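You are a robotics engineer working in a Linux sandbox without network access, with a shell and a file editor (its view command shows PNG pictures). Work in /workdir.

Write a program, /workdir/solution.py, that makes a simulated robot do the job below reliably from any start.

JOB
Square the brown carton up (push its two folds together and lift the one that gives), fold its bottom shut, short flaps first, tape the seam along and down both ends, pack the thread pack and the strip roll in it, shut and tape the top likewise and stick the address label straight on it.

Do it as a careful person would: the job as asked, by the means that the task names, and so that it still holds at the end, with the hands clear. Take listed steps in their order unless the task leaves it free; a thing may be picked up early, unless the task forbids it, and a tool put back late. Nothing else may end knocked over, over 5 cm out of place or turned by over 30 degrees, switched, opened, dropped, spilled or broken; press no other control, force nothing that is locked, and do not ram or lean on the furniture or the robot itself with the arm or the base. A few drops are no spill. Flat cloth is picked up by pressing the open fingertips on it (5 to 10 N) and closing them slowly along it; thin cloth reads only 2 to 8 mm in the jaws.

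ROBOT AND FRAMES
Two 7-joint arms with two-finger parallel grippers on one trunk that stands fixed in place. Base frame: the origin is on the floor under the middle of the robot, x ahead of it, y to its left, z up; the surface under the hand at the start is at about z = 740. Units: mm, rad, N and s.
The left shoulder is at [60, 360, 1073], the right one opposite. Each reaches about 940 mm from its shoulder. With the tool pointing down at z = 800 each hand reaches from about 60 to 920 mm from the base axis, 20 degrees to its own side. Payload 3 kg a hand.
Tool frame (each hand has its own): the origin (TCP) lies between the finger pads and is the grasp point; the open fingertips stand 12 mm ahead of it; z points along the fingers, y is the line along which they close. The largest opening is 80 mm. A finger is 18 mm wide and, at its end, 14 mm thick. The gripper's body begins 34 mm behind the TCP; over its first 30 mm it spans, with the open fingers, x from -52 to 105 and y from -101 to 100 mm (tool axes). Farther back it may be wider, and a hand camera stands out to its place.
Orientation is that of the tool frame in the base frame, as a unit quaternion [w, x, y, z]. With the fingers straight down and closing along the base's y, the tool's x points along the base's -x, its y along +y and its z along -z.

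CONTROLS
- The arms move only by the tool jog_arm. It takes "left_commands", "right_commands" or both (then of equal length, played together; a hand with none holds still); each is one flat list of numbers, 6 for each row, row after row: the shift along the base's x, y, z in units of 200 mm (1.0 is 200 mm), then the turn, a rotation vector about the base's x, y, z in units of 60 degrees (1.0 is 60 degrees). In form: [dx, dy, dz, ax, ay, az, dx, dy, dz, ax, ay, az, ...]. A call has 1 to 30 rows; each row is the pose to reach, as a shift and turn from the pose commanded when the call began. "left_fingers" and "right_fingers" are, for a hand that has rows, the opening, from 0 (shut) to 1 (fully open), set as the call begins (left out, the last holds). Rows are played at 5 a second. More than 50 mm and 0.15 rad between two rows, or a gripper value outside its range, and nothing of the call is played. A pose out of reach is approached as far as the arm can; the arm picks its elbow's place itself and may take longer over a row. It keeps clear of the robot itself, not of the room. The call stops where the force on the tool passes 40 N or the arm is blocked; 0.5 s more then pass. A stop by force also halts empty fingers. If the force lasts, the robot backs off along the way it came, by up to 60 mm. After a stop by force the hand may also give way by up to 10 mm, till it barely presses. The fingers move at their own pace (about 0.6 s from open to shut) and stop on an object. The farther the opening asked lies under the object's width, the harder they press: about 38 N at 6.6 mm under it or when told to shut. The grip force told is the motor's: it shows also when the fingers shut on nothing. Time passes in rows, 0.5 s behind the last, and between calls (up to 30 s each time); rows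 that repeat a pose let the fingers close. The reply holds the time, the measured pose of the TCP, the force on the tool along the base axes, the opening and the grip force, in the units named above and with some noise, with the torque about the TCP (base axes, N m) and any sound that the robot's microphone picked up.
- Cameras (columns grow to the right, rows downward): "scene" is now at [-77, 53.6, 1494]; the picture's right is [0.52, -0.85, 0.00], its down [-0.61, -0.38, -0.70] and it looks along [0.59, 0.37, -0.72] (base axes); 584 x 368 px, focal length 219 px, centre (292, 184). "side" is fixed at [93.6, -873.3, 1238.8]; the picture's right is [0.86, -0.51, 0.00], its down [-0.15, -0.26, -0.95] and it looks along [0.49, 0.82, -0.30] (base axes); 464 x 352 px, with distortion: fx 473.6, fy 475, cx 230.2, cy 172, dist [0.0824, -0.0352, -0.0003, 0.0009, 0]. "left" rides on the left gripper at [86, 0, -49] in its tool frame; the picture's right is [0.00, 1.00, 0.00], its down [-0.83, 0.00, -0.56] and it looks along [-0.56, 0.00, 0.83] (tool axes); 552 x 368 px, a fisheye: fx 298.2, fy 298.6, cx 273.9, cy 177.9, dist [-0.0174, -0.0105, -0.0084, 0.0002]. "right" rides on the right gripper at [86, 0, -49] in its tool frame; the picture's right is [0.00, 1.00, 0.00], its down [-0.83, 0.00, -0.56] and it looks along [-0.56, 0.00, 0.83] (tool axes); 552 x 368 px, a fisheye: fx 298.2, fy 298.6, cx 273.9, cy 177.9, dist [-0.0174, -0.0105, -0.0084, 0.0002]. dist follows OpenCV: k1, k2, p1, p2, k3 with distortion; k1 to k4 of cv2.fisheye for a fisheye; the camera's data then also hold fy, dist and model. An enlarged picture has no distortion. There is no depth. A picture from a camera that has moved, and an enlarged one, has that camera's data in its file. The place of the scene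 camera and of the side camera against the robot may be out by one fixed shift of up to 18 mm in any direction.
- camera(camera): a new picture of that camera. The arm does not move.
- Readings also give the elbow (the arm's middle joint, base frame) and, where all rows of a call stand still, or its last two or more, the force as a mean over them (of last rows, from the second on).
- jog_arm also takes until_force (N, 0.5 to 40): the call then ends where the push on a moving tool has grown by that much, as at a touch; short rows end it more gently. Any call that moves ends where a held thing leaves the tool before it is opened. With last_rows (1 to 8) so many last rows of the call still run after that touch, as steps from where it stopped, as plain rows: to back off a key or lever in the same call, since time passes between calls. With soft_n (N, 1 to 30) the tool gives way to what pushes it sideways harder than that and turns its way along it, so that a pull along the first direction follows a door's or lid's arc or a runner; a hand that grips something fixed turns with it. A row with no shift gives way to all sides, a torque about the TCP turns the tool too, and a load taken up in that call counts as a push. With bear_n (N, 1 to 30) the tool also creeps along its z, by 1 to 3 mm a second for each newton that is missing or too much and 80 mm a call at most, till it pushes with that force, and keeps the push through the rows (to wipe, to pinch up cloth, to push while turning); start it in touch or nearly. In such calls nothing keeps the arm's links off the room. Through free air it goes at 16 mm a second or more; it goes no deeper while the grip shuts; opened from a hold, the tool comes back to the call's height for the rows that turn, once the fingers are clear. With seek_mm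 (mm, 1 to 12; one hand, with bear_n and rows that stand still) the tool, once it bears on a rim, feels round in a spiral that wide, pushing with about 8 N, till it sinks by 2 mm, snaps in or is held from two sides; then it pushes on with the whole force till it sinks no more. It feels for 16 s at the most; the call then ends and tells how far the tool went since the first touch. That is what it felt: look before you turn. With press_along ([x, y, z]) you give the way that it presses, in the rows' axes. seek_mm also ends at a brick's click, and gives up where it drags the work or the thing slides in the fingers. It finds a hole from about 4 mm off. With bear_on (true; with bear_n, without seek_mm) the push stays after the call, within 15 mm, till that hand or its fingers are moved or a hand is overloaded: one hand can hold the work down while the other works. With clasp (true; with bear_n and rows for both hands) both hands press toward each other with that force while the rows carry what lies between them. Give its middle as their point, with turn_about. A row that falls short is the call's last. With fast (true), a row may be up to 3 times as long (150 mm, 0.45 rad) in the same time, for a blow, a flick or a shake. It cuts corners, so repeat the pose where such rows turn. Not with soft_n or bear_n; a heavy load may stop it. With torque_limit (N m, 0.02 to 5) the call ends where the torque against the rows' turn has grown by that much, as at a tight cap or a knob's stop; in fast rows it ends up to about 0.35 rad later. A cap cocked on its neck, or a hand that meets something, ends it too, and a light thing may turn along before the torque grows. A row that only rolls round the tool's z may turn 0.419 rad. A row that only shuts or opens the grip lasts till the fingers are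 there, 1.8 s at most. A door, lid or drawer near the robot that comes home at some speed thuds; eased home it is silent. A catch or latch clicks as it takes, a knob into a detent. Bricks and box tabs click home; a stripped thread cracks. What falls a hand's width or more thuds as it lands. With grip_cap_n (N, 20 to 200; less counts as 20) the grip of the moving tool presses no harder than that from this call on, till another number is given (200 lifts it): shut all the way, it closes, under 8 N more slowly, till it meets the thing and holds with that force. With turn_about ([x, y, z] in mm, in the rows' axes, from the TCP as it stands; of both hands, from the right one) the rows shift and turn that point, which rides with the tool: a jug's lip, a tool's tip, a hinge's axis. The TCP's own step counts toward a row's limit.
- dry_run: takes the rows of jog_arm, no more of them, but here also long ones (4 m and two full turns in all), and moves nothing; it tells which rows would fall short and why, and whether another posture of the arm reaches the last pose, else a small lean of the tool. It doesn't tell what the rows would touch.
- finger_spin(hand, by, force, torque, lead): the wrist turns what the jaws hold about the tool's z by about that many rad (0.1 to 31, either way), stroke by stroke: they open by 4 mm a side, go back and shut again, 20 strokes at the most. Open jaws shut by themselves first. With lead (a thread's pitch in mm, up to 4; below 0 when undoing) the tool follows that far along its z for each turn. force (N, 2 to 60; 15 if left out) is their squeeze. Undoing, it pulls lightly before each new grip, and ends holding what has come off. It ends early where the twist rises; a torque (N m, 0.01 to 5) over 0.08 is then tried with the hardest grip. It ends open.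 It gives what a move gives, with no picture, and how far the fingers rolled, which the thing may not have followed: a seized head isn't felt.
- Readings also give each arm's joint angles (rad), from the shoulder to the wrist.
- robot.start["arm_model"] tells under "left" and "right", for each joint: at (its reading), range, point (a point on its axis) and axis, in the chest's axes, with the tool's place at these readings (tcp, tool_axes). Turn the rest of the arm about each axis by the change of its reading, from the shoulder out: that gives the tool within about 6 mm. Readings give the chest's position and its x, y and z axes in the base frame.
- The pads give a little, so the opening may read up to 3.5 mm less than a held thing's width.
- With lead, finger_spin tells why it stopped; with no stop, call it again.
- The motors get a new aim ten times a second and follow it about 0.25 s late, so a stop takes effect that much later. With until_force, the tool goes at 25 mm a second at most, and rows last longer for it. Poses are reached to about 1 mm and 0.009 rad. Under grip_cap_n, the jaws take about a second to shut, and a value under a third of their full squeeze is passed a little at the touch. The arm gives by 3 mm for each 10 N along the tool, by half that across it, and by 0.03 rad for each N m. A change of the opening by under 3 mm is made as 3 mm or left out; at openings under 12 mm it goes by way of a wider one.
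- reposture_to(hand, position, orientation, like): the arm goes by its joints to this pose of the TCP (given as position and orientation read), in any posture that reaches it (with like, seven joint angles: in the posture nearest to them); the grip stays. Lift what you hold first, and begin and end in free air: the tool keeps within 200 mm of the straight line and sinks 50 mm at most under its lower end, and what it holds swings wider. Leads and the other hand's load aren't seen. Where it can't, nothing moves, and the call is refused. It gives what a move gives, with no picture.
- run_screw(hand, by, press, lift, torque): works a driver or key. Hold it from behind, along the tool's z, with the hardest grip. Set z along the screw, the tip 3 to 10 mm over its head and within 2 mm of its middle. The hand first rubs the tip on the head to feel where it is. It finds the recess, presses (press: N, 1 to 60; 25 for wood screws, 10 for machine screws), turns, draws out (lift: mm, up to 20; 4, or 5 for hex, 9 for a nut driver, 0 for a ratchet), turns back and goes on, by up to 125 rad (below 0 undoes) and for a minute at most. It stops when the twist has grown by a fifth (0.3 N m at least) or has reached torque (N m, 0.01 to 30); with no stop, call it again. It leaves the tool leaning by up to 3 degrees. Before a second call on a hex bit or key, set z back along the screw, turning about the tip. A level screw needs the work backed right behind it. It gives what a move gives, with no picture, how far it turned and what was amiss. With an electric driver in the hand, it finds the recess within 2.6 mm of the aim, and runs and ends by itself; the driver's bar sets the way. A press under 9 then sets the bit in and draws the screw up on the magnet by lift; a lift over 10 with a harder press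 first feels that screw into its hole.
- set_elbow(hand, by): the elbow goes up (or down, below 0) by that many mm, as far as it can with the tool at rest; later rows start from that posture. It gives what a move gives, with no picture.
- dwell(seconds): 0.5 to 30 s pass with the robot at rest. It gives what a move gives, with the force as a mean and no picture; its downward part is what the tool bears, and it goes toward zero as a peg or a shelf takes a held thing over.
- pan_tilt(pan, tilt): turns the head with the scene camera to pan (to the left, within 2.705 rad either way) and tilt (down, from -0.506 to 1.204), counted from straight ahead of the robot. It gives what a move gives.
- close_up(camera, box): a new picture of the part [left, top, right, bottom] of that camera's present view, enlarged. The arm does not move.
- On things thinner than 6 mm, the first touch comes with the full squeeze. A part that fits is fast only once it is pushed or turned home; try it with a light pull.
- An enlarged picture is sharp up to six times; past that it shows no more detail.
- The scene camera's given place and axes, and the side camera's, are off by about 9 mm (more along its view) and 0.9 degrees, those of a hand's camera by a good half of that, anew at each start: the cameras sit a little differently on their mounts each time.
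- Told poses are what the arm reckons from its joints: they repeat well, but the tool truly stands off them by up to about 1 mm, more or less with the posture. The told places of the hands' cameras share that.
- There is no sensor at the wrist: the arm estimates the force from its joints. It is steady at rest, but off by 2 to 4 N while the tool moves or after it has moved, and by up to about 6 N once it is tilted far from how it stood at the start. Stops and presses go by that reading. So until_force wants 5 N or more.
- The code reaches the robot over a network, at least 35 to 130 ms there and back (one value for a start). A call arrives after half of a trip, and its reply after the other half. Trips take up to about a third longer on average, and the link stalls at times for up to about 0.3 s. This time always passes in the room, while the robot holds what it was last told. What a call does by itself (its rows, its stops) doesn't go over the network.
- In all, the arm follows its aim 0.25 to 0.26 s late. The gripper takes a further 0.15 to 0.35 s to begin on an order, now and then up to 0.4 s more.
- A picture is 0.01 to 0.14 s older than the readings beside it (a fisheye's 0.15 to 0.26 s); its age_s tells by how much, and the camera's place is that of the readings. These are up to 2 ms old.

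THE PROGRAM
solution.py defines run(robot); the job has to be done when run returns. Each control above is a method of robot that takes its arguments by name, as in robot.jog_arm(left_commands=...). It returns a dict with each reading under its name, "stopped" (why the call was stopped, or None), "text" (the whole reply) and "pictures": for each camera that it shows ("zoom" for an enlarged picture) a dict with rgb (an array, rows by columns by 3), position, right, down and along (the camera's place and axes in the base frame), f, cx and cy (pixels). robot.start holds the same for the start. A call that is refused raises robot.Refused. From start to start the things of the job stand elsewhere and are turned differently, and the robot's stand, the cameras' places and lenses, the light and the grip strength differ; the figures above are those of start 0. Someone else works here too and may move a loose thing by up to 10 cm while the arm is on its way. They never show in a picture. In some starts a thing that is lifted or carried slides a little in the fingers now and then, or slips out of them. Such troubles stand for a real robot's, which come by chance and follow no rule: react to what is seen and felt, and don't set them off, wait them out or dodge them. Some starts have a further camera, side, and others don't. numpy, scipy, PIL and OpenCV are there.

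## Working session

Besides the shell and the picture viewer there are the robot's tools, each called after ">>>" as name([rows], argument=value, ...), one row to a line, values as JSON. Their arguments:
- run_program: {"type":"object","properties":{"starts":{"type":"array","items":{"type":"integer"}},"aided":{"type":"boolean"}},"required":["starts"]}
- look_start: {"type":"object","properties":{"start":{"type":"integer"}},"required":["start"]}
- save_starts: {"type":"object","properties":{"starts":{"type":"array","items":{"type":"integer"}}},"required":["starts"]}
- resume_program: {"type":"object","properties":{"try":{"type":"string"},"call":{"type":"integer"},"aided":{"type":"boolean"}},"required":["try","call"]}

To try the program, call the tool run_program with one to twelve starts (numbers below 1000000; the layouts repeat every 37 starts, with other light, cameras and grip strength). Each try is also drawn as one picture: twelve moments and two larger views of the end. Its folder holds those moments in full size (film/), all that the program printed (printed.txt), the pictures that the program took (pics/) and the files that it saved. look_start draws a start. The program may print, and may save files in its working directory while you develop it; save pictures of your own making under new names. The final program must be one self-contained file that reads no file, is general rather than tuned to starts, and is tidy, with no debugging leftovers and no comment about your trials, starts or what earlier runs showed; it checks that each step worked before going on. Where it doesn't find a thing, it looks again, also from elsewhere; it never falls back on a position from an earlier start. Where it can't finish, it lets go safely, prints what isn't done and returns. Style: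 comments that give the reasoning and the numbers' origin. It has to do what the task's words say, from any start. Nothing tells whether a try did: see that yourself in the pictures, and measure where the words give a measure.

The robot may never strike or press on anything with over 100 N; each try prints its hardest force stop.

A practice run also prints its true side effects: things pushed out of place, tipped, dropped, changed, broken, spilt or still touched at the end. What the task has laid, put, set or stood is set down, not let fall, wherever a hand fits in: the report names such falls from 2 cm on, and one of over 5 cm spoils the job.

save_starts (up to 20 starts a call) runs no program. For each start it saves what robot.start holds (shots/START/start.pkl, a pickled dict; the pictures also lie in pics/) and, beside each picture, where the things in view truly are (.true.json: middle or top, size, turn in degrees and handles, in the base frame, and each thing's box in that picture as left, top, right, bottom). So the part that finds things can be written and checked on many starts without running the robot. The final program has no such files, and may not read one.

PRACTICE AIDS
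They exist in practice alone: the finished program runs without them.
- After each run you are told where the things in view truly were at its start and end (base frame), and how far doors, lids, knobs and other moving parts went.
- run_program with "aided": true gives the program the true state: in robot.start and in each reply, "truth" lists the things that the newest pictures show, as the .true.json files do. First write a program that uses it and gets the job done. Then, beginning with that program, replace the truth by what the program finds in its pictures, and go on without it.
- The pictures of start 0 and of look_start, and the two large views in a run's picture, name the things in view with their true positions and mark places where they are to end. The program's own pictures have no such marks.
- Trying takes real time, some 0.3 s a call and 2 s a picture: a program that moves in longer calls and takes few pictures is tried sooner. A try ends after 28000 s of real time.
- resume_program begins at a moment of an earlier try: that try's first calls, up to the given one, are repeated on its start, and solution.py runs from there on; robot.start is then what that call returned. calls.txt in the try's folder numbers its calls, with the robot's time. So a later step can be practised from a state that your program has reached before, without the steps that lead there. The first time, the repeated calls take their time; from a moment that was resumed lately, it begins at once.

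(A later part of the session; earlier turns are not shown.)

```bash
cd /workdir; sed -n 1,330p src/f_job.py
```

```text
# ---------------------------------------------------------------- the job

BOTH = (LEFT, RIGHT)
GOODS = (PACK, ROLL)
WIDTH = {PACK: 37, ROLL: 52.4, GUN: 22}     # as the jaws read them
PLAY = 18       # the jaws open this much wider
FINGER_ROOM = block((-24, 24), (-55, 55), (0,))
# The goods are held by their top 14 mm: the hand's body doesn't fit into the carton.
GRIP_HEIGHT = {PACK: 788, ROLL: 788, GUN: 770}


class Job:
    def __init__(self, robot):
        self.arms = Arms(robot)
        self.cameras = {name: Camera() for name in ("scene", *BOTH)}
        self.where = {}         # thing: where it was last seen
        self.held = {}          # hand: thing
        self.bench = None       # the work place
        self.carton = None      # the opened carton's place
        self.wall = None
        self.gun_home = None

    def steps(self):
        return [("draw the flat carton to the work place", self.lay_out),
                ("square the carton up", self.square_up),
                ("stand it bottom up", self.stand_up),
                ("fold the bottom's short flaps", self.fold_bottom_ends),
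                ("fold the bottom's long flaps", self.fold_bottom_sides),
                ("tape the bottom", lambda: self.seal(ON_FLAPS)),
                ("turn the carton upright", self.turn_over),
                ("spread the top's long flaps", self.spread),
                ("pack the thread pack", lambda: self.pack(PACK)),
                ("pack the strip roll", lambda: self.pack(ROLL)),
                ("fold the top shut", self.fold_top),
                ("tape the top", lambda: self.seal(ON_BOTTOM)),
                ("stick the label on", self.label)]

    # ------------------------------------------------------------ finding things

    def view(self, name):
        self.arms.call("dwell", seconds=0.5)        # a picture may be 0.26 s old
        picture = self.arms.call("camera", camera=name)["pictures"][name]
        return View(picture, self.cameras[name], self.arms.opening(name) if name in BOTH else None)

    def lift_clear(self, hands):
        """Up to where a swing passes over all that is on the table."""
        self.arms.rise(hands, 860 if self.carton is None else 975)

    def rest(self, hands=BOTH):
        """Out of the other hand's way, and of the head's view of the table."""
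        self.lift_clear(hands)
        for hand in hands:
            self.arms.hover(hand, vec(400, 360 * dict(SIDES)[hand], 1080))

    def survey(self, things, again=False):
        """Rough places from the head, whose mount may put them 60 mm out; asked again, from the hands too."""
        self.arms.call("pan_tilt", pan=0.1 * again, tilt=0.85)
        self.rest()
        views = [self.view("scene")]
        if again:
            self.arms.move(pair((vec(560, 280, 1180), down())))
            views += [self.view(hand) for hand in BOTH]
        for thing in things:
            middle, reach = ((660, 190), (340, 340)) if thing.hand == LEFT else ((660, -280), (340, 230))
            place, mark = max((search(v, thing.colour, thing.solids, vec(*middle), vec(*reach), thing.yaws)
                               for v in views), key=lambda found: found[1])
            if mark > 0.3:
                self.where[thing] = place
            dbg(self, "survey", thing.name, place, mark)

    def spot(self, thing, reach=130, raised=0):
        """The thing's place in a new picture of its hand, near where it was last seen, or None."""
        view, place = self.view(thing.hand), self.where[thing]
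        solids = [s + raised * Z for s in thing.solids]
        for span in (reach, 20) if reach else ():
            place, mark = search(view, thing.colour, solids, place, span, thing.yaws)
            if mark < 0.25:
                return None
        place, share = fit([view], thing.colour, rigid(solids), place, (20, 20, 10), (10, 6, 4, 4))
        if share < 0.45 and view.camera.mount.any():       # till the mount is known, no outline fits well
            return None
        if thing is FLAT:
            # The slots between the upper layer's flaps, 30 left of the middle, tell which way round it lies.
            slots = [block(np.r_[-105:-55:5, 60:110:5], (y - 6, y - 3, y, y + 3, y + 6), (750,)) for y in (30, -30)]
            light = [sample(view.light, view.pixels(placed(s, place))[None]).reshape(-1, 5) for s in slots]
            depth = [np.mean(rows.max(1) - rows.min(1)) for rows in light]
            place[2] = wrap(place[2] + 180 * (depth[1] > depth[0]) + 45) - 45
        self.where[thing] = place
        return place

    def find(self, thing):
        """Looks at the thing from above till it is seen in the middle of the hand's picture."""
        for attempt in range(6):
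            if thing not in self.where:
                self.survey([thing], again=attempt > 1)
                continue
            guess = self.where[thing]
            self.lift_clear([thing.hand])
            self.arms.hover(thing.hand, vec(min(guess[0] - thing.back, 780), guess[1], thing.look_height))
            self.arms.grip(thing.hand, 80)
            place = self.spot(thing)
            if place is None:
                del self.where[thing]
            elif np.linalg.norm((place - guess)[:2]) < 35:
                return place
        raise Trouble(f"the {thing.name} isn't to be seen")

    def overview(self):
        """Looks over the table from high up. Gives its bare cells, and where its front edge and the wall are."""
        self.lift_clear([LEFT])
        self.arms.hover(LEFT, vec(380, 250, 1230))
        view = self.view(LEFT)
        red, blue, light, seen = view.from_above(
            np.dstack([view.red, view.blue, view.light, view.usable]), CELLS, TABLE).transpose(2, 0, 1)
        xs, ys, seen = CELLS[:, 0, 0], CELLS[0, :, 1], seen > 0.99
        # Shadows on the table are down to -0.45 in light and -0.12 in blue; the floor is darker still.
        bare = seen & (np.abs(red) < 0.12) & (np.abs(blue) < 0.19) & (light > -0.65) & (light < 0.33)
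        floor = (seen & (light < -0.7))[:, np.abs(ys - 100) < 150].mean(1) > 0.6
        # The wall is less blue than the table, and dark at its foot.
        across = np.median((blue + 0.3 * light)[np.abs(xs - 600) < 200], axis=0)
        fall = (across[:-3] - across[3:]) * (ys[:-3] > 480)
        return cv2.medianBlur(np.uint8(bare), 3) > 0, xs[floor & (xs < 400)].max(initial=0), ys[fall.argmax() + 1]

    def calibrate(self, flat):
        """Each hand sees the flat carton from three sides; only the true mounts make all six views agree."""
        views = []
        for hand, side in SIDES:
            self.arms.grip(hand, 80)
            for yaw in (0, -50 * side, -100 * side):
                self.arms.hover(hand, placed(vec(-FLAT.back, 0, FLAT.look_height), (*flat[:2], yaw)), yaw)
                views.append(self.view(hand))
            self.rest([hand])

        def shape(numbers):
            self.cameras[LEFT].mount, self.cameras[RIGHT].mount = numbers[3:9], numbers[9:]
            return rigid(FLAT.solids)(numbers[:3])

        before = np.r_[flat, self.cameras[LEFT].mount, self.cameras[RIGHT].mount]
        numbers, share = fit(views, brown, shape, before, (15, 15, 4, *(5, 5, 10, 0.6, 0.6, 0.6) * 2))
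        shape(numbers if share > 0.6 else before)
        if share > 0.6:
            self.where[FLAT] = numbers[:3]
        return share > 0.6

    def measure(self, top, shape, guess, doubt):
        """Both hands look at the carton from either side, and its place is fitted along with the further
        numbers of shape(place, numbers), which are returned."""
        poses = pair((vec(0, 114, top + 230), down(-90)))
        self.arms.rise(BOTH, top + 130)
        for hand, side in SIDES:
            self.arms.hover(hand, placed(poses[hand][0] + 40 * side * Y, (*self.carton[:2], 0)), -90 * side)
        for attempt in range(2):
            self.arms.move(poses, at=(*self.carton[:2], 25 * attempt), fingers=80)
            views, place = [self.view(hand) for hand in BOTH], self.carton
            if attempt:     # it isn't where it was left
                place, _ = search(views[0], brown, shape((0, 0, 0), guess), place, 120, place[2] + np.arange(-30, 31, 5))
            numbers, share = fit(views, brown, lambda n: shape(n[:3], n[3:]), (*place, *guess), (15, 15, 8, *doubt))
            if share > 0.6:
                self.carton = numbers[:3]
                return numbers[3:]
        raise Trouble("the carton doesn't look as it should")

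    def measure_flaps(self, middle, short, long, hidden=False):
        """The angles of the two short and the two long flaps on top, which should be about as given."""
        return self.measure(middle + LONG_HINGE + FLAP, lambda place, flaps: standing(middle, place, flaps),
                            (short, short, long, long), (1, 1, 15, 15) if hidden else (15,) * 4)

    # ------------------------------------------------------------ picking and placing

    def grip_on(self, thing, place):
        """Where and at which yaw to grip it: of the possible turns, one with room for fingers and hand."""
        if thing is GUN:
            return vec(*place[:2], GRIP_HEIGHT[GUN]), place[2]
        low = footprint(FEEDER, [self.where[LABEL]]) if LABEL in self.where else footprint([], [])
        for other in GOODS:
            if other is not thing and other in self.where:
                low |= footprint(other.solids, [self.where[other]])
        high = CELLS[..., 1] > self.wall
        if self.carton is not None:
            high |= footprint([block((-108, 108), (-135, 135), (0,))], [self.carton])
        fingers, body = hand_solids(WIDTH[thing] + PLAY)
        low, high = distance(low), distance(high)
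        # The pack is gripped 15 off its middle, so that it reaches under the far short flap.
        spots = [placed(vec(-15 * (thing is PACK), 0, GRIP_HEIGHT[thing]), (*place[:2], yaw)).tolist() + [yaw]
                 for yaw in (place[2] + np.arange(-360, 361, 180) if thing is PACK else range(-180, 91, 15))
                 if -185 < yaw < 95]
        x, y, z, yaw = max(spots, key=lambda s: min(low[footprint(fingers, [(*s[:2], s[3])])].min(), 12)
                           + min(high[footprint(body, [(*s[:2], s[3])])].min(), 20) - abs(s[3] + 15) / 40)
        return vec(x, y, z), yaw

    def take(self, thing):
        """Picks it up and holds it 25 over the table. It may be moved while the hand is on its way, so
        the hand looks again just over it, and the jaws must read the right width."""
        arms, hand = self.arms, thing.hand
        for _ in range(6):
            place = self.find(thing)
            position, yaw = self.grip_on(thing, place)
            arms.hover(hand, position + 190 * Z, yaw)
            arms.go(hand, (position + 55 * Z, None), fingers=WIDTH[thing] + PLAY)
            seen = self.spot(thing, reach=0)
            if seen is None or np.linalg.norm((seen - place)[:2]) > 4:
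                continue
            if arms.go(hand, (position, None), step=8, until_force=10):
                continue
            # The goods are light and soft; the gun needs all the grip there is.
            if abs(arms.grip(hand, 0, grip_cap_n=200 if thing is GUN else 20) - WIDTH[thing]) < 3:
                self.held[hand] = thing
                if self.carry(hand, (position + 25 * Z, None), step=8):
                    return place, position, yaw
            arms.grip(hand, 80)
        raise Trouble(f"the {thing.name} can't be picked up")

    def keeps(self, hand, motion):
        """Moves with the held thing. False if it has slipped out."""
        thing = self.held[hand]
        try:
            motion()
        except Trouble:
            if self.arms.grip(hand, 0) > WIDTH[thing] - 6:
                raise
        if self.arms.opening(hand) > WIDTH[thing] - 6:
            return True
        del self.held[hand]
        self.where[thing] = vec(*self.arms.pose(hand)[0][:2], self.where[thing][2])
        return False

    def carry(self, hand, *poses, **options):
        return self.keeps(hand, lambda: self.arms.go(hand, *poses, **options))

    def carry_over(self, hand, position, yaw):
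        return self.keeps(hand, lambda: self.arms.hover(hand, position, yaw))

    def set_down(self, hand):
        """Lowers the held thing onto the table and lets go."""
        arms, thing = self.arms, self.held[hand]
        below = vec(*arms.aim[hand][0][:2], GRIP_HEIGHT[thing])
        if self.carry(hand, (below + 15 * Z, None), step=25):
            arms.go(hand, (below - 2 * Z, None), step=4, until_force=6)
            del self.held[hand]
        arms.grip(hand, WIDTH[thing] + PLAY)
        arms.go(hand, (below + 60 * Z, None), step=20)

    def clear(self, zones):
        """Sets goods that lie in the first of the zones aside, out of all the zones if there is room."""
        moved = False
        for thing in GOODS:
            for _ in range(3):
                if not (footprint(thing.solids, [self.where[thing]]) & zones[0]).any():
                    break
                target = self.free_place(thing, self.overview()[0], zones)
                if target is None:
                    break
                place, position, yaw = self.take(thing)
                spin = wrap(target[2] + 45, 180) - 45 - yaw
                end = placed(position - vec(*place[:2], 0), (*target[:2], spin))
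                if self.carry(LEFT, (position + 190 * Z, None), step=25) and self.carry_over(LEFT, end + 190 * Z, yaw + spin):
                    self.set_down(LEFT)
                    self.where[thing] = vec(*target[:2], wrap(place[2] + spin, 180))
                self.find(thing)
                moved = True
        return moved

    def free_place(self, thing, bare, zones):
        """The nearest bare place out of the zones, with room for the fingers around it."""
        here = self.where[thing]
        taken = ~(bare | (distance(footprint(thing.solids, [here])) < 30)) | footprint(FEEDER, [self.where[LABEL]])
        for other in GOODS:
            if other is not thing:
                taken |= footprint(other.solids + [FINGER_ROOM], [self.where[other]])
        for count in range(len(zones), 0, -1):
            options = []
            for yaw in (0, -45, 45, -90):
                own = footprint(thing.solids, [(*CELLS[20, 20], yaw)])[:41, :41]
                gripped = own | footprint([FINGER_ROOM], [(*CELLS[20, 20], yaw)])[:41, :41]
                blocked = (cv2.dilate(np.uint8(distance(taken) < 12), np.uint8(gripped))
                           | cv2.dilate(np.uint8(distance(np.any(zones[:count], axis=0)) < 8), np.uint8(own))) > 0
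                blocked |= (CELLS[..., 1] > self.wall - 125) | (CELLS[..., 1] < self.bench[1]) | (CELLS[..., 0] > 820)
                cost = np.linalg.norm(CELLS - here[:2], axis=2) + abs(yaw) / 3 + 1e6 * blocked
                if not blocked.all():
                    options.append((cost.min(), (*CELLS[np.unravel_index(cost.argmin(), cost.shape)], yaw)))
            if options:
                return vec(*min(options)[1])
        return None

    # ------------------------------------------------------------ the flat carton

    def lay_out(self):
        """Draws the flat carton to where both hands get all round it, moving goods that are in the way."""
        arms = self.arms
        self.survey((FLAT, PACK, ROLL, GUN, LABEL))
        for hand in BOTH:
            self.view(hand)     # from rest a hand sees mostly table, which gives its camera's tint
        if not any(self.calibrate(self.find(FLAT)) for _ in range(3)):
            raise Trouble("the hands' pictures of the flat carton don't agree")
        _, edge, self.wall = self.overview()
        dbg(self, "edge", edge, "wall", self.wall)
        # Near enough for both hands to get behind it, and all on the table; squaring leaves it 70 to the right.
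        self.bench = vec(max(450, edge + 125), 60, 0)
        goal = self.bench + (0, 45, 0)
        # Where the left hand works low down, and where the carton's flaps would be in the way of picking.
        work = footprint([block((-300, 125), (-300, 310), (0,)), block((-300, 45), (0, 400), (0,)),
                          block((-300, 175), (-300, 180), (0,))], [self.bench])
        gun = self.find(GUN)
        self.rest([RIGHT])
        obstacles = footprint(GUN_BODY, [gun]) | footprint(FEEDER, [self.find(LABEL)])
        for thing in GOODS:
            self.find(thing)
        for _ in range(14):
            flat = self.find(FLAT)
            if np.linalg.norm((flat - goal)[:2]) < 10 and abs(flat[2]) < 3:
                self.clear([work])
                # Taping the far end takes 275 behind the carton's middle, and there stands the leaflet.
                # Nearer than 420, the right arm can't fold up enough to tape the near end.
                behind = self.overview()[0][:, np.abs(CELLS[0, :, 1]) < 60].mean(1) < 0.5
                leaflet = CELLS[behind & (CELLS[:, 0, 0] > goal[0] + 160), 0, 0].min(initial=1000)
                self.bench[0] = np.clip(leaflet - 275, max(420, edge + 125), goal[0])
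                dbg(self, "leaflet", leaflet, self.bench)
                if self.calibrate(flat):
                    return
                continue
            route = drag_route(flat, goal, obstacles)
            if self.clear([distance(footprint(FLAT.solids, along(route))) < 12, work]):
                flat = route[0] = self.find(FLAT)
            # The wrists turn along with it, so at most by 40 degrees a stroke.
            self.drag(route[:3] + [vec(*goal[:2], flat[2] - np.clip(flat[2], -40, 40))])
        raise Trouble("the flat carton doesn't follow the fingers")

    def drag(self, route):
        """Both hands press 3 mm into the flat carton, some 10 N each, and draw it along the route."""
```

```bash
cd /workdir; sed -n '331,$p' src/f_job.py; cat dev/mk.py dev/ex.py
```

```text
        arms, twist = self.arms, route[0][2] + (route[-1][2] - route[0][2]) / 2

        def pressing(place, height):
            poses = pair((vec(0, 70, height), down(-90)))
            return {hand: arms.absolute(pose, (*place[:2], place[2] - twist), None) for hand, pose in poses.items()}

        for hand, side in SIDES:
            arms.hover(hand, pressing(route[0], 1000)[hand][0] + 80 * side * Y, route[0][2] - twist - 90 * side)
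        arms.move(pressing(route[0], 900), pressing(route[0], 780), fingers=50)
        arms.move(pressing(route[0], 759), step=7)
        turning = [route[-2] + (route[-1] - route[-2]) * k for k in (0.25, 0.5, 0.75, 1)]
        arms.move(*(pressing(place, 759) for place in route[1:-1] + turning), step=20, turn=4)
        arms.shift(BOTH, 30 * Z, step=15)
        arms.move({hand: (arms.aim[hand][0] + vec(0, 60 * side, 70), None) for hand, side in SIDES})
        self.rest()
        self.where[FLAT] = route[-1]

    def square_up(self):
        """Pushes the folds together, lifts the right one, and bends the carton past square so that it stays."""
        arms, flat = self.arms, self.where[FLAT]

        def pushing(angle, press, lift, lean, right):
            return {LEFT: pusher(angle, press, lift, lean), RIGHT: right}

        def beside(out, height):
            return pair((vec(0, out, height), down(-90)))

        arms.swing(LEFT, beside(200, 900)[LEFT], PUSHING, at=flat)
        arms.hover(RIGHT, placed(vec(0, -200, 1000), flat), 90)
        arms.move(beside(200, 800), at=flat, fingers=50)
        arms.move(beside(200, 760), at=flat, step=15)
        # Fingertips just over the table; 168.5 squeezes the 340 between the folds with about 25 N.
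        arms.move(beside(200, 752.5), beside(168.5, 752.5), at=flat, step=4, hold=2)
        dbg(self, "squeeze", arms.force(LEFT), arms.force(RIGHT))
        arms.shift([RIGHT], 15 * Z, step=3, hold=1)
        rising = []
        for angle in (10, 12, 14, 16, 19, 22, *range(26, 91, 4)):
            press, lift = np.interp(angle, (8, 14, 22, 45, 90), (9, 6.5, 3.5, 2, 1.5)), np.interp(angle, (8, 16), (0, 4))
            rising.append(pushing(angle, press, lift, np.interp(angle, (15, 45), (0, 25)), lifter(angle, press, lift)))
        arms.move(*rising, at=flat, hold=1)
        # It now rests at about 35 degrees, where the right hand can change over to sit astride the fold.
        arms.move(*(pushing(a, press, 3, 25, lifter(a, press, 3))
                    for a, press in ((80, 1), (70, 0.7), (60, 0.3), (50, 0), (45, -1.3), (35, -4))), at=flat)
        arms.shift([RIGHT], vec(0, -10, 70))
        position, turn = bender(35, -32, 0)
        arms.go(RIGHT, (position + 55 * Z, turn), at=flat)
        arms.move(pushing(35, -2, 1.5, 25, (position, turn)), at=flat, step=10)
        arms.move(pushing(35, 2.5, 1.5, 25, bender(35, 2.5, 0)), at=flat, step=6)

        def press(angle):
            return np.interp(angle, (22, 45, 90, 100), (3, 2, 1.5, 0))

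        def astride(angle):
            return bender(angle, press(angle), np.interp(angle, (35, 42, 75, 90, 105, 125), (0, 2, 1, -6, -5, -1)))

        arms.move(*(pushing(a, press(a), 1.5, 25, astride(a)) for a in (*range(40, 86, 5), 89, 93)), at=flat, step=14, hold=1)
        arms.shift([LEFT], 12 * Y, step=3)
        arms.shift([LEFT], vec(0, 18, 5))
        arms.shift([LEFT], vec(0, 30, 200))
        self.carton = vec(*placed(-70 * Y, flat)[:2], flat[2])
        furthest = 130      # held there for 30 s, the creases come back to square
        for _ in range(3):
            arms.go(RIGHT, *(astride(a) for a in np.arange(95, furthest + 1, 5)), at=flat, step=13, hold=1)
            arms.call("dwell", seconds=30)
            arms.go(RIGHT, *(bender(a, press(a), np.interp(a, (95, 125), (2, -1))) for a in np.arange(furthest - 5, 94, -5)),
                    at=flat, step=13, hold=1)
            arms.shift([RIGHT], vec(0, -30, 50), step=15)
            angle, = self.measure(887, lambda place, n: tube(place, n[0]), [90], [10])
            if angle > 85:
                return
            # Not yet square: the right hand alone presses on the top wall and draws it over again.
            flat, furthest = vec(*placed(70 * Y, self.carton)[:2], self.carton[2]), 135
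            self.rest([LEFT])
            position, turn = bender(90, -5, 0)
            position = position + vec(0, 140 * -cos(angle), 140 * (sin(angle) - 1))
            arms.go(RIGHT, (position + 100 * Z, turn), (position + 20 * Z, turn), at=flat, fingers=50)
            arms.go(RIGHT, (position - 5 * Z, turn), at=flat, step=4, hold=1)
        raise Trouble("the carton doesn't stay square")

    # ------------------------------------------------------------ turning the carton

    def tip(self, half, heights, contact, pitch, opening, like=None):
        """Clasps the carton between the fingertips of both hands, lifts it, tips it away by 90 degrees
        and sets it down at the work place. `heights` are its middle's before, on the way and after;
        `contact` is the fingers' place (x, z) from that middle, and `pitch` their turn at the start."""
        arms, start, end = self.arms, self.carton, self.bench

        def clasp(share, height, squeeze):
            place = start + (end - start) * share
            tipped = rot(Z, place[2]) @ rot(Y, 90 * share)
            turn = rot(Y, pitch) @ rot(X, -80) @ down(90)
            poses = pair((vec(contact[0], half - squeeze, contact[1]) - turn @ vec(9, 0, 12), turn))
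            return {hand: (vec(*place[:2], height) + tipped @ p, tipped @ r) for hand, (p, r) in poses.items()}

        before, lifted, after = heights
        if like:
            for hand, pose in clasp(0, before + 200, -60).items():
                arms.swing(hand, pose, like)
        arms.move(clasp(0, before + 110, -35), fingers=opening)
        arms.move(clasp(0, before, -20), step=25)
        arms.move(clasp(0, before, 8), step=4, hold=2)
        dbg(self, "clasp", arms.force(LEFT), arms.force(RIGHT))
        if arms.force(LEFT)[1] - arms.force(RIGHT)[1] < 12:
            raise Trouble("the carton isn't between the hands")
        arms.move(clasp(0, before + 10, 8), *(clasp(k, lifted, 8) for k in np.linspace(0, 1, 7)), clasp(1, after + 10, 8),
                  step=12, turn=5)
        arms.move(clasp(1, after, 8), step=4, hold=1)
        arms.move(clasp(1, after, -8), step=4)
        arms.move(clasp(1, after, -35), clasp(1, after + 110, -45), step=30)
        self.carton = end.copy()

    def stand_up(self):
        self.tip(HALF_LONG, (TABLE + HALF_WIDE, 893, ON_FLAPS + 2), (0, 25), -45, 70, CLASPING)
        self.carton[2] = 90     # the seam now runs across
        if np.abs(self.measure_flaps(ON_FLAPS, 0, 0)).max() > 20:
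            raise Trouble("the carton doesn't stand on its flaps")

    def turn_over(self):
        self.tip(HALF_WIDE, (ON_FLAPS, 905, TABLE + HALF_LONG), (0, 0), -90, 50, TIPPING)
        self.tip(HALF_WIDE, (TABLE + HALF_LONG, 905, ON_BOTTOM), (-26, 15), -90, 50)
        if np.abs(self.measure_flaps(ON_BOTTOM, 0, 0)).max() > 25:
            raise Trouble("the carton doesn't stand upright")

    # ------------------------------------------------------------ folding

    def fold_bottom_ends(self):
        """The inner finger of each open hand pushes a short flap in and down past shut, so that it stays."""
        arms = self.arms

        def astride(out, up):
            return pair((vec(0, out + 40, ON_FLAPS + 60.5 + up), down()))

        for _ in range(2):
            across = self.carton - (0, 0, 90)
            arms.move(astride(140, 200), astride(130, 40), at=across, fingers=80, step=30)
            arms.move(*(astride(*p) for p in ((95, 38), (82, 33), (82, -26))), at=across, step=5)
            arms.move(*(astride(*p) for p in ((84, -30), (86, -33), (89, -35), (92, -36), (95, -36))), at=across, step=2, hold=10)
            arms.move(astride(82, -15), astride(82, 30), at=across, step=10)
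            arms.move(astride(82, 100), at=across)
            if self.measure_flaps(ON_FLAPS, 90, 0)[:2].min() > 65:
                return
        raise Trouble("the short flaps spring back")

    def fold_bottom_sides(self):
        """Turns the carton by one long flap till the seam points ahead, then folds both long flaps."""
        arms, start = self.arms, self.carton - (0, 0, 90)
        self.rest([LEFT])
        pinch = (vec(71.75, 0, ON_FLAPS + 99.5), down(90))
        arms.go(RIGHT, (pinch[0] + 75 * Z, pinch[1]), at=start, fingers=30)
        arms.go(RIGHT, pinch, at=start, step=15)
        if not 1.5 < arms.grip(RIGHT, 0) < 6:
            raise Trouble("the long flap isn't between the fingers")
        end = self.bench - (0, 0, 90)
        arms.go(RIGHT, *(arms.absolute(pinch, start + (end - start) * k, None) for k in np.arange(1, 10) / 9), hold=1)
        arms.grip(RIGHT, 30)
        arms.shift([RIGHT], 60 * Z, step=20)
        self.carton = self.bench.copy()
        self.measure_flaps(ON_FLAPS, 90, 0, hidden=True)
        for hand, pose in at_long_flaps(ON_FLAPS, 128, 160, 70).items():
            arms.swing(hand, pose, FOLDING, at=self.carton)
        arms.move(at_long_flaps(ON_FLAPS, 38, 60, 70), at=self.carton, fingers=40)
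        arms.move(*(at_long_flaps(ON_FLAPS, *folding(a, np.interp(a, (30, 80), (58, 42))), 70)
                    for a in (0, 20, 40, 55, 70, 80, 88)),
                  at_long_flaps(ON_FLAPS, -42, 8, 70), at=self.carton, step=4, hold=15)
        self.leave_flaps(ON_FLAPS)

    def leave_flaps(self, middle):
        """The long flaps spring back about half way; from there one hand can shut both."""
        self.arms.move(*(at_long_flaps(middle, *p, 70) for p in ((-27, 45), (28, 70), (110, 130))), at=self.carton, step=15)
        if self.measure_flaps(middle, 90, 45, hidden=True)[2:].min() < 28:
            raise Trouble("the long flaps spring back")

    def spread(self):
        """Bends the top's long flaps outward, to make room for the body of the hand that packs."""
        arms = self.arms
        over = spreading(0) + (-4, 0)
        for hand, pose in at_long_flaps(ON_BOTTOM, 100, 200, 45).items():
            arms.swing(hand, pose, FOLDING, at=self.carton)
        arms.move(at_long_flaps(ON_BOTTOM, *(over + (0, 60)), 45), at_long_flaps(ON_BOTTOM, *(over + (0, 25)), 45),
                  at=self.carton, fingers=40)
        arms.move(*(at_long_flaps(ON_BOTTOM, *p, 45) for p in (over, *map(spreading, (0, 10, 20, 30, 45, 60, 75, 90, 100)))),
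                  at=self.carton, step=5, hold=10)
        arms.move(*(at_long_flaps(ON_BOTTOM, *p, 45) for p in (*map(spreading, (90, 75, 60, 45)), (120, 120))),
                  at=self.carton, step=12)
        if self.measure_flaps(ON_BOTTOM, 0, -50)[2:].max() > -35:
            raise Trouble("the long flaps don't stay spread")

    def pack(self, thing):
        """The pack goes in at the far end and the roll at the near end, each with the hand's camera towards
        the other end, where there is room for it. The hand's body stops at the rim, 8 over the floor."""
        arms = self.arms
        (x, y), yaw, inward = ((25, 10), 0, 0) if thing is PACK else ((-44, -10), -180, 12)
        self.rest()
        for _ in range(4):
            _, position, _ = self.take(thing)
            low = GRIP_HEIGHT[thing] + 17
            over = placed(vec(x + inward, y, low + 190), self.carton)
            if not (self.carry(LEFT, (vec(*position[:2], over[2]), None), step=25)
                    and self.carry_over(LEFT, over, yaw + self.carton[2])
                    and self.carry(LEFT, (vec(x + inward, y, low + 48), None), at=self.carton, step=15)):
                continue
            self.carry(LEFT, (vec(x, y, low + 44), None), (vec(x, y, low), None), at=self.carton, step=4, hold=1)
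            dbg(self, "in", arms.force(LEFT))
            self.held.pop(LEFT, None)
            arms.grip(LEFT, WIDTH[thing] + 10)
            arms.go(LEFT, *((vec(x + dx, y, low + dz), None) for dx, dz in ((0, 44), (inward, 50), (inward, 190))),
                    at=self.carton, step=15)
            self.where[thing] = vec(*placed(vec(x + 15 * (thing is PACK), y, 0), self.carton)[:2], self.carton[2])
            arms.grip(LEFT, 80)
            place = self.spot(thing, reach=40, raised=7.5)
            if place is None:
                raise Trouble(f"the {thing.name} doesn't lie on the carton's floor")
            del self.where[thing]
            self.measure_flaps(ON_BOTTOM, 0, -55)
            return
        raise Trouble(f"the {thing.name} keeps slipping out")

    def fold_top(self):
        """The goods keep the short flaps from being bent past shut, so one hand holds them down while the
        other brings the first long flap over them."""
        arms, rim = self.arms, ON_BOTTOM + LONG_HINGE

        def astride(out, up):
            return {LEFT: (vec(out + 40, 0, rim + 10.5 + up), down(-90)), RIGHT: (vec(-out - 40, 0, rim + 10.5 + up), down(90))}

        def fold(hand):
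            arms.swing(hand, at_long_flaps(ON_BOTTOM, 130, 150, 70)[hand], FOLDING, at=self.carton)
            arms.go(hand, *(at_long_flaps(ON_BOTTOM, *p, 70)[hand] for p in ((110, 60), (100, -8), folding(-80) - (0, 8))),
                    at=self.carton, fingers=50, step=15)
            arms.go(hand, *(at_long_flaps(ON_BOTTOM, *folding(a), 70)[hand]
                            for a in (-80, -70, -55, -40, -20, 0, 20, 40, 55, 70, 80)), at=self.carton, step=6, hold=1)

        shut = at_long_flaps(ON_BOTTOM, *(folding(90, 42) - (0, 6)), 70)
        arms.move({LEFT: (vec(170, 114, rim + 200), None), RIGHT: (vec(-170, -114, rim + 200), None)},
                  astride(130, 130), astride(130, 40), at=self.carton, fingers=80)
        arms.move(*(astride(*p) for p in ((95, 38), (82, 33), (82, -13))), at=self.carton, step=5, hold=10)
        arms.move(astride(82, 30), astride(100, 90), at=self.carton, step=12)
        arms.go(RIGHT, (vec(-100, -250, rim + 190), None), at=self.carton)
        arms.go(LEFT, (vec(0, 40, rim + 110), None), (vec(0, 40, rim + 50), None), at=self.carton)
        arms.go(LEFT, (vec(0, 40, rim + 8), None), at=self.carton, step=5, hold=1)
        fold(RIGHT)
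        arms.go(LEFT, (vec(0, 40, rim + 60), None), (vec(0, 220, rim + 200), None), at=self.carton, step=20)
        arms.go(RIGHT, shut[RIGHT], at=self.carton, step=3, hold=1)
        fold(LEFT)
        arms.move(shut, at=self.carton, step=3, hold=25)
        self.leave_flaps(ON_BOTTOM)

    # ------------------------------------------------------------ taping

    def hold_shut(self, top, x):
        """The left hand, open across the seam, presses both long flaps down with about 15 N."""
        self.arms.hover(LEFT, placed(vec(x, 0, top + 120), self.carton), self.carton[2])
        self.arms.go(LEFT, (vec(x, 0, top + 65), None), at=self.carton, fingers=70)
        self.arms.go(LEFT, (vec(x, 0, top + 5), None), at=self.carton, step=5, hold=1)
        dbg(self, "hold", self.arms.force(LEFT))

    def stand_off(self, top):
        self.arms.shift([LEFT], 27 * Z, step=6)
        self.arms.rise([LEFT], top + 100)
        self.arms.hover(LEFT, placed(vec(40, 230, top + 130), self.carton))

    def seal(self, middle):
        arms, top = self.arms, middle + LONG_HINGE + 1.75
        self.rest([RIGHT])
        self.hold_shut(top, -67)
        _, position, yaw = self.take(GUN)
        self.gun_home = self.gun_home or (position, yaw)
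        self.carry(RIGHT, (position + 300 * Z, None), (vec(480, -300, 1070), down()), step=25)
        arms.swing(RIGHT, gun_pose(vec(100, -250, 980), -25), TAPING, at=self.carton)
        self.tape(top)
        self.stand_off(top)
        self.return_gun()
        if self.measure_flaps(middle, 90, 85, hidden=True)[2:].min() < 78:
            raise Trouble("the tape doesn't hold the flaps")

    def tape(self, top):
        """Runs the gun's roller up the far end, along the seam towards the robot and down the near end.
        Each point is (x, height over the top, lean of the gun[, side that is pressed, force])."""
        arms = self.arms
        shift, length = 4.0, ROLLER[0]       # learnt by touch: the ends' offset along x, the roller's reach
        far, on_top, near, end = X, Z, -X, HALF_LONG + 8.5      # the roller is soft: 8.5 from the wall

        def roll(*points, step=5):
            """Gives how far (x, z) the roller stays from the last point: 0 if it presses as asked."""
            arms.go(RIGHT, *(gun_pose(vec(x + shift, 0, top + up), lean, length, *push) for x, up, lean, *push in points),
                    at=self.carton, step=step, turn=3, hold=1)
            position, turn = arms.pose(RIGHT)
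            roller = position - turn @ vec(length, ROLLER[1], 0) - placed(vec(points[-1][0] + shift, 0, top + points[-1][1]), self.carton)
            dbg(self, "roll", points[-1][:3], roller, "shift %.1f L %.1f" % (shift, length), arms.force(RIGHT), arms.now["right_torque"][1], arms.opening(RIGHT), arms.heard.count("rip"))
            return (rot(Z, -self.carton[2]) @ roller)[[0, 2]]

        def lean_on(point):
            nonlocal shift
            for _ in range(7):
                miss = roll(point, step=3)[0]
                shift += miss
                if abs(miss) < 1:
                    return
            raise Trouble("the roller doesn't find the carton's end")

        arms.go(RIGHT, gun_pose(vec(end + 25, 0, top + 60), -20), at=self.carton)
        arms.go(RIGHT, gun_pose(vec(end + 19, 0, top - 52), -20), gun_pose(vec(end + 11, 0, top - 52), -31),
                at=self.carton, step=10, turn=4)
        arms.heard = ""
        lean_on((end, -52, -35, 6 * far))
        shift += 0.5 * roll((end, -28, -35, 6 * far))[0]
        roll((end, -3, -35, 6 * far))
        roll((end + 2, 10, -33), (end - 2, 19, -26), (97, 18, -15), step=3)     # round the edge without a push
        roll((96, 12, -15, 7 * on_top), (80, 12, -15, 7 * on_top), step=3)
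        self.stand_off(top)
        for x, lean, force in ((55, 5, 10), (10, 12, 10), (-40, 12, 10), (-70, 25, 9), (-90, 42, 6)):
            miss = roll((x, 12, lean, force * on_top), step=6)[1]
            if lean < 20:
                length += 0.6 * miss
                shift -= 0.6 * miss * sin(35)
        if "rip" not in arms.heard:
            raise Trouble("no tape comes off the roll")
        # Pressing on the near end would slide the carton away, so the left hand holds it again.
        self.hold_shut(top, 78)
        roll((-101, 12, 45, 6 * on_top), step=3)
        roll((-116, 12, 52), (-124, 4, 60), (-122, -5, 62), step=3)
        shift -= 2
        lean_on((-end, -6, 62, 6 * near))
        shift += 0.5 * roll((-end, -26, 56, 6 * near))[0]
        shift += 0.5 * roll((-end, -52, 49, 5.5 * near))[0]
        for lean in (46, 42, 38, 34, 30):       # tilting brings the blade onto the tape
            roll((-end, -52, lean, 3 * near))
            if "snap" in arms.heard:
                break
        else:
            raise Trouble("the tape doesn't tear off")
        roll((-end - 25, -52, lean))

    def return_gun(self):
        arms, (position, yaw) = self.arms, self.gun_home
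        arms.shift([RIGHT], max(0, 1100 - arms.aim[RIGHT][0][2]) * Z)
        arms.go(RIGHT, gun_pose(vec(0, -60, 990), 12), gun_pose(vec(100, -250, 980), -25), at=self.bench)
        arms.hover(RIGHT, vec(480, -300, 1070))
        if self.carry(RIGHT, (position + 300 * Z, down(yaw)), step=25):
            self.set_down(RIGHT)
        self.where[GUN] = vec(*position[:2], yaw)
        self.rest([RIGHT])

    # ------------------------------------------------------------ the label

    def label(self):
        """The left hand peels the label off by its free end and brings it over the carton; the right hand
        sticks its far end down and then dabs along it. It goes lengthwise beside the seam, as on the leaflet."""
        arms, top = self.arms, ON_BOTTOM + LONG_HINGE + 1.75
        self.rest()
        place = self.find(LABEL)
        skew = np.clip(22 - place[2], 20, 45)       # keeps the arm's posture, and its elbow off the wall
        turn, end = peeling(skew), vec(-48, 0, 815)     # 9 in from the label's free end
        arms.swing(LEFT, (end + (-70, 0, 170), turn), PEELING, at=place)
        arms.go(LEFT, (end + (-70, 0, 110), turn), (end + (-50, 0, 3), turn), at=place, fingers=36, step=20)
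        arms.go(LEFT, (end + 3 * Z, turn), (end + 22 * Z, turn), at=place, step=6, hold=1)
        dbg(self, "label grip", arms.grip(LEFT, 0, grip_cap_n=200))
        arms.go(LEFT, *((end + (-back, 0, up), turn) for back, up in ((10, 40), (25, 70), (40, 110), (60, 200))), at=place, step=10)
        self.view(LEFT)
        far = vec(57, 30, top)
        arms.go(LEFT, (far + (-75, 100, 150), turn), (far + (-75, 0, 110), turn), at=self.carton, hold=2)
        arms.go(LEFT, *((far + (x, 0, z), turn) for x, z in ((-76, 85), (-87, 68), (-96, 48), (-103, 27))), at=self.carton, step=5, hold=1)
        self.view(LEFT)
        arms.go(RIGHT, (far + (40, -180, 130), down(90)), (far + (-15, 0, 60), down(180)), (far + (-15, 0, 25), None),
                at=self.carton, fingers=0)
        arms.go(RIGHT, (far + (-15, 0, 8), None), at=self.carton, step=3, hold=2)
        arms.go(LEFT, (far + (-102, 0, 29), None), at=self.carton, fingers=14, hold=3)
        arms.go(LEFT, (far + (-115, 0, 32), None), (far + (-140, 0, 40), None), at=self.carton, step=3)
        arms.go(LEFT, (far + (-130, 0, 80), None), at=self.carton)
        arms.hover(LEFT, vec(400, 360, 1080))
        for x, y in ((-40, 0), (-70, 0), (-100, 0), (-100, 22), (-57, 22), (-14, 22), (-14, -22), (-57, -22), (-100, -22)):
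            arms.shift([RIGHT], 20 * Z, step=10)
            arms.go(RIGHT, (far + (x, y, 28), None), (far + (x, y, 17), None), at=self.carton, step=15)
            arms.go(RIGHT, (far + (x, y, 8), None), at=self.carton, step=3, hold=2)
        arms.shift([RIGHT], 20 * Z, step=10)
        arms.go(RIGHT, (far + (0, -140, 150), down(90)), at=self.carton)
        self.measure_flaps(ON_BOTTOM, 90, 88, hidden=True)
        self.rest()

    def let_go(self):
        pass

# usage: mk.py [final] | mk.py until [run step]
import sys,glob,pickle,os
src=''.join(open(f).read() for f in sorted(glob.glob('/workdir/src/*.py')))
if sys.argv[1]=='final':
    src=''.join(l for l in src.splitlines(True) if 'dbg(' not in l)
else:
    res=None
    if len(sys.argv)>2:
        res=glob.glob('/workdir/runs/%s*/state_%s.pkl'%(sys.argv[2],sys.argv[3]))[0]; print(res,'call',pickle.load(open(res,'rb'))[3])
    src+='\nRESUME=%r; UNTIL=%s; LETGO=%s; QUIET=False\n'%(res,sys.argv[1],bool(os.environ.get('LETGO')))+open('/workdir/dev/hook.py').read()
open('/workdir/solution.py','w').write(src); compile(src,'solution.py','exec')
# ex.py RUN STEP < body : build an experiment; body defines exp(job, arms)
import sys,glob,os
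os.system('python3 /workdir/dev/mk.py 12 %s %s'%(sys.argv[1],sys.argv[2]))
s=open('/workdir/solution.py').read()
s=s.replace("    for i, (what, step) in enumerate(job.steps()):\n        if i < first","    if CALL: A = pickle.load(open(RESUME.rsplit('/', 1)[0] + '/aims.pkl', 'rb')); job.arms.aim = A[max(n for n in A if n <= CALL)]; DEV['n'] = CALL\n    return exp(job, job.arms)\n    for i, (what, step) in enumerate(job.steps()):\n        if i < first")
s+='''
CALL='''+(sys.argv[3] if len(sys.argv)>3 else '0')+'''
def tr(job,*a):
    job.arms.call("camera",camera="scene"); dbg(job,*a,*["%s%s F%s"%(h[0],job.arms.pose(h)[0],job.arms.force(h)) for h in BOTH])
'''+sys.stdin.read()
open('/workdir/solution.py','w').write(s); compile(s,'s','exec')
```

```bash
cd /workdir; cat dev/hook.py; cat dev/lg.py dev/p.sh dev/mont.py dev/film.sh dev/last.sh; tail -40 solution.py; cat runs/065_start15/printed.txt | cut -c1-260
```

```text
# ================= dev hook =================
import pickle, json, sys, time
np.set_printoptions(precision=1, suppress=True, linewidth=200)
_call = Arms.call
DEV = {"n": 0, "ey": 0, "F": 0}
def _logged(self, name, **k):
    try: r = _call(self, name, **k); DEV["n"] += 1
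    except self.robot.Refused as e: print('  REFUSED after #%d' % DEV['n'], name, k.get('hand'), k.get('position'), e); raise
    DEV["ey"] = max(DEV["ey"], self.now["left_elbow"][1])
    with open("log.jsonl", "a") as f:
        f.write(json.dumps({"n": DEV["n"], "name": name, "args": k, "r": {a: b for a, b in r.items() if a not in ("pictures", "arm_model")}}, default=lambda o: np.asarray(o).tolist()) + "\n")
    keep = [l for l in r["text"].split("\n") if not l.startswith(("clock", "left_", "right_", "chest", "head pan", "left joints", "right joints", "stops so far", "hardest", "taken", "heard: rip")) and "f, cx and cy" not in l]
    keep = [l for l in keep if "as much as was asked" not in l]
    if name == "reposture_to" and np.abs(np.subtract(k["like"], r[k["hand"] + "_joint angles"])).max() > 0.25: print("  #%d POSTURE" % DEV["n"], k["hand"], np.round(k["like"], 2).tolist(), r[k["hand"] + "_joint angles"])
    if keep: print("  #%d" % DEV["n"], name, " | ".join(keep)[:220])
    if self.now["left_elbow"][1] > 402 and name != "camera": print("  #%d ELBOW" % DEV["n"], self.now["left_elbow"], self.now["left_position"])
    return r
Arms.call = _logged
def _keep_aims(name):
    old = getattr(Arms, name)
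    def new(self, *a, **k):
        try: return old(self, *a, **k)
        finally: DEV.setdefault("aims", {})[DEV["n"]] = dict(self.aim); pickle.dump(DEV["aims"], open("aims.pkl", "wb"))
    setattr(Arms, name, new)
_keep_aims("move"); _keep_aims("swing")
def _truth(job): return {t["name"]: t for t in job.arms.now.get("truth", [])}
def dbg(job, tag, *a):
    T = _truth(job); c = T.get("brown carton")
    o = " C %s y%s t%s" % (c["centre"], c["yaw"], c["tilt"]) if c else ""
    o += " " + " ".join("%s:%d" % ("".join(w[0] for w in n.split()[2:]), t["now"]) for n, t in sorted(T.items()) if "now" in t)
    if tag == "survey": o = ""
    print("  #%d" % DEV["n"], tag, *a, "||" + o if T else "")
def _wrap(name, f):
    old = getattr(Job, name)
    def new(self, *a, **k):
        r = old(self, *a, **k); f(self, r, *a, **k); return r
    setattr(Job, name, new)
_fit = fit
def fit(views, colour, shape, guess, doubt, *a, **k):
    r = _fit(views, colour, shape, guess, doubt, *a, **k); DEV["fit"] = r
    ims = []
    for v in views:
        im = np.clip(v.data["rgb"] * 1.4, 0, 255).astype(np.uint8); S = shape(r[0]); w, n = outline(v, S)
        for u, vv in v.pixels(w @ np.vstack(S)):
            if 0 <= u < im.shape[1] - 1 and 0 <= vv < im.shape[0] - 1: im[int(round(vv)), int(round(u))] = (0, 255, 0)
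        ims.append(im)
    cv2.imwrite("fit_%03d.png" % DEV["n"], np.hstack(ims)[..., ::-1])
    return r
def _spot(job, r, thing, *a, **k):
    t = _truth(job).get({"carton": "brown carton", "tape gun": "red tape gun"}.get(thing.name, thing.name)); e = ""
    if t and r is not None:
        c = vec(*t["centre"][:2]); y = t["yaw"]
        if thing is FLAT: c = c + 70 * vec(cos(y), sin(y))
        if thing is GUN: c = vec(*t["handles"][0][:2]) + 56 * vec(cos(y), sin(y))
        e = "err %s" % vec(*(r[:2] - c), wrap(r[2] - y, 90) if thing is not ROLL else 0)
    print("  #%d spot" % DEV["n"], thing.name, r, "share %.2f" % DEV.get("fit", (0, 0))[1], e)
_wrap("spot", _spot)
for _n in ("measure", "calibrate"):
    _wrap(_n, lambda job, r, *a, _n=_n, **k: dbg(job, _n, DEV["fit"][0], "share %.2f" % DEV["fit"][1]))
def run(robot):
    job = Job(robot); first = 0
    job.arms.now.setdefault("arm_model", pickle.load(open("/workdir/shots/0/start.pkl", "rb"))["arm_model"])
    if RESUME:
        first, state, aim, DEV["n"] = pickle.load(open(RESUME, "rb"))
        for c, (t, m) in state.pop("cams").items(): job.cameras[c].tint, job.cameras[c].mount = t, m
        things = {t.name: t for t in (FLAT, PACK, ROLL, GUN, LABEL)}
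        state["where"] = {things[k]: v for k, v in state["where"].items()}
        state["held"] = {h: things[k] for h, k in state["held"].items()}
        job.__dict__.update(state); job.arms.aim = aim
    for i, (what, step) in enumerate(job.steps()):
        if i < first: continue
        if i > UNTIL: break
        state = {k: v for k, v in job.__dict__.items() if k not in ("arms", "cameras", "where", "held")}
        state["cams"] = {c: (v.tint, v.mount) for c, v in job.cameras.items()}
        state["where"] = {k.name: v for k, v in job.where.items()}
        state["held"] = {h: k.name for h, k in job.held.items()}
        pickle.dump((i, state, job.arms.aim, DEV["n"]), open("state_%d.pkl" % i, "wb"))
        print("STEP", i, what, "@", DEV["n"], "t=%.0f" % job.arms.now["clock"], "ey %.0f" % DEV["ey"]); DEV["ey"] = 0
        try:
            step()
        except (Trouble, robot.Refused) as e:
            import traceback; traceback.print_exc(limit=-4, file=sys.stdout)
            print("FAILED", what, e, "@", DEV["n"])
            if LETGO: job.let_go()
            break
    print("-" * 3000 if QUIET else "", "END @", DEV["n"], "ey %.0f" % DEV["ey"])
import sys,json,glob
L=[json.loads(l) for l in open(glob.glob(f'/workdir/runs/{sys.argv[1]}*')[0]+'/log.jsonl')]
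for l in L:
    r=l['r']
    if int(sys.argv[2])<=l['n']<=int(sys.argv[3]) and l['name'] not in('camera','dwell'):
        print(l['n'],l['name'][:3],*[ '%s %s F%s o%s'%(h[0].upper(),r[h+'_position'],r[h+'_force'],r[h+'_opening']) for h in('left','right') if h+'_commands' in l['args'] or l['args'].get('hand')==h],(r['stopped'] or '')[:60])
cd /workdir; for R in $(ls -d runs/* | grep "$(ls runs | tail -1 | cut -c1-4)"); do echo "== $R"; grep -v "^  *\^\|^  *~" $R/printed.txt | grep -E "${1:-.}" | cut -c1-${2:-230}; done
import sys,glob
from PIL import Image, ImageDraw
# usage: mont.py out cols scale files...
out,cols,sc=sys.argv[1],int(sys.argv[2]),float(sys.argv[3]); fs=sys.argv[4:]
ims=[Image.open(f).convert('RGB') for f in fs]
ims=[im.resize((int(im.width*sc),int(im.height*sc)),Image.LANCZOS) for im in ims]
w=max(i.width for i in ims); h=max(i.height for i in ims)
M=Image.new('RGB',(w*cols,h*((len(ims)+cols-1)//cols)))
for i,im in enumerate(ims):
    ImageDraw.Draw(im).text((3,3),fs[i].split('/')[-1][:-4],fill=(255,255,0))
    M.paste(im,((i%cols)*w,(i//cols)*h))
M.save(out)
cd /workdir; R=$(ls -d runs/* | tail -1); echo $R; head -n ${2:-0} $R/printed.txt | cut -c1-220; python3 dev/mont.py dev/m.png ${1:-4} ${3:-1} $R/pics/*_side.png
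cd /workdir; R=$(ls -d runs/* | tail -1); echo $R; head -n ${2:-0} $R/printed.txt | cut -c1-220; python3 dev/mont.py dev/m.png ${1:-4} ${3:-1} $R/pics/*_zoom.png
        state = {k: v for k, v in job.__dict__.items() if k not in ("arms", "cameras", "where", "held")}
        state["cams"] = {c: (v.tint, v.mount) for c, v in job.cameras.items()}
        state["where"] = {k.name: v for k, v in job.where.items()}
        state["held"] = {h: k.name for h, k in job.held.items()}
        pickle.dump((i, state, job.arms.aim, DEV["n"]), open("state_%d.pkl" % i, "wb"))
        print("STEP", i, what, "@", DEV["n"], "t=%.0f" % job.arms.now["clock"], "ey %.0f" % DEV["ey"]); DEV["ey"] = 0
        try:
            step()
        except (Trouble, robot.Refused) as e:
            import traceback; traceback.print_exc(limit=-4, file=sys.stdout)
            print("FAILED", what, e, "@", DEV["n"])
            if LETGO: job.let_go()
            break
    print("-" * 3000 if QUIET else "", "END @", DEV["n"], "ey %.0f" % DEV["ey"])

CALL=0
def tr(job,*a):
    job.arms.call("camera",camera="scene"); dbg(job,*a,*["%s%s F%s"%(h[0],job.arms.pose(h)[0],job.arms.force(h)) for h in BOTH])
def ang(job):
    job.arms.call("camera",camera="scene"); T=_truth(job); c=T.get("brown carton",{})
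    a=[T[k]["now"] for k in("brown carton right wall","brown carton left wall") if k in T]
    return "%s/t%s/F%.0f,z%.0f"%(a[:1],c.get("tilt"),job.arms.force(LEFT)[1],job.arms.force(RIGHT)[2])
def exp(job,arms):
    flat=job.where[FLAT]
    def one(lean,edge,out):
        R=rot(X,-lean)@down(-90); e=vec(0,out,TABLE+edge)
        if lean<0: e=e+vec(0,6*sin(-lean),0)
        return e-12*R[:,2]+9*vec(0,cos(lean),-sin(lean)),R
    def P(L,R,press,zl=0,zr=0): return {LEFT:one(L[0],L[1]+zl,170-press),RIGHT:mirrored(one(R[0],R[1]+zr,170-press))}
    arms.aim={h:arms.absolute(p,flat,None) for h,p in pair((vec(0,200,760),down(-90))).items()}
    V=(0,.5)
    for name,L,R,left in (("base",V,V,0),("leftlift",V,V,1),("L10",(10,3.6),V,0),("R30",V,(30,9.5),0),("L10R30",(10,3.6),(30,9.5),0),("L10R-10",(10,3.6),(-10,.5),0),("R-10",V,(-10,.5),0),("Rhigh",V,(0,8),0),("L5R15",(5,2),(15,7),0),("L-10",(-10,.5),V,0)):
        arms.move(P(L,R,-20,6,6),at=flat,step=8); o=[]
        try:
            arms.move(P(L,R,-20),P(L,R,10.5),at=flat,step=4,hold=2); o.append(ang(job))
            for z in (8,16):
                arms.move(P(L,R,11,z*left,z*(1-left)),at=flat,step=3,hold=1); o.append(ang(job))
            arms.move(P(L,R,6),P(L,R,-20),at=flat,step=3)
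        except Trouble as e: o.append(str(e)[:60]); arms.move(P(L,R,-20,6,6),at=flat,step=8)
        o.append(ang(job)); print(name,*o)
base [2.0]/t0/F27,z6 [4.4]/t0/F28,z0 [8.0]/t0/F28,z2 [2.0]/t0/F-1,z0
leftlift [2.0]/t0/F30,z6 [3.5]/t2/F28,z6 [6.0]/t4/F28,z6 [2.0]/t0/F0,z0
L10 [2.0]/t0/F25,z7 [2.0]/t1/F26,z-0 [2.0]/t2/F27,z-0 [2.0]/t0/F-1,z0
R30 [2.2]/t0/F24,z0 [5.6]/t0/F24,z1 [9.1]/t0/F24,z2 [2.0]/t0/F1,z0
L10R30 [2.1]/t0/F23,z0 [5.4]/t0/F25,z1 [9.1]/t0/F24,z2 [2.0]/t0/F2,z0
L10R-10 [2.0]/t0/F28,z6 [4.4]/t0/F26,z0 [7.6]/t0/F26,z1 [2.0]/t0/F0,z-1
R-10 [2.0]/t0/F29,z7 [2.0]/t1/F28,z0 [2.0]/t2/F27,z0 [2.0]/t0/F1,z-1
Rhigh [2.0]/t0/F26,z3 [4.9]/t0/F26,z0 [8.6]/t0/F25,z1 [2.0]/t0/F0,z-0
L5R15 [2.0]/t0/F26,z2 [4.7]/t0/F28,z1 [8.1]/t0/F27,z2 [2.0]/t0/F-1,z0
L-10 [2.0]/t0/F25,z5 [2.0]/t1/F27,z-0 [2.0]/t2/F27,z1 [2.0]/t0/F-1,z0
```

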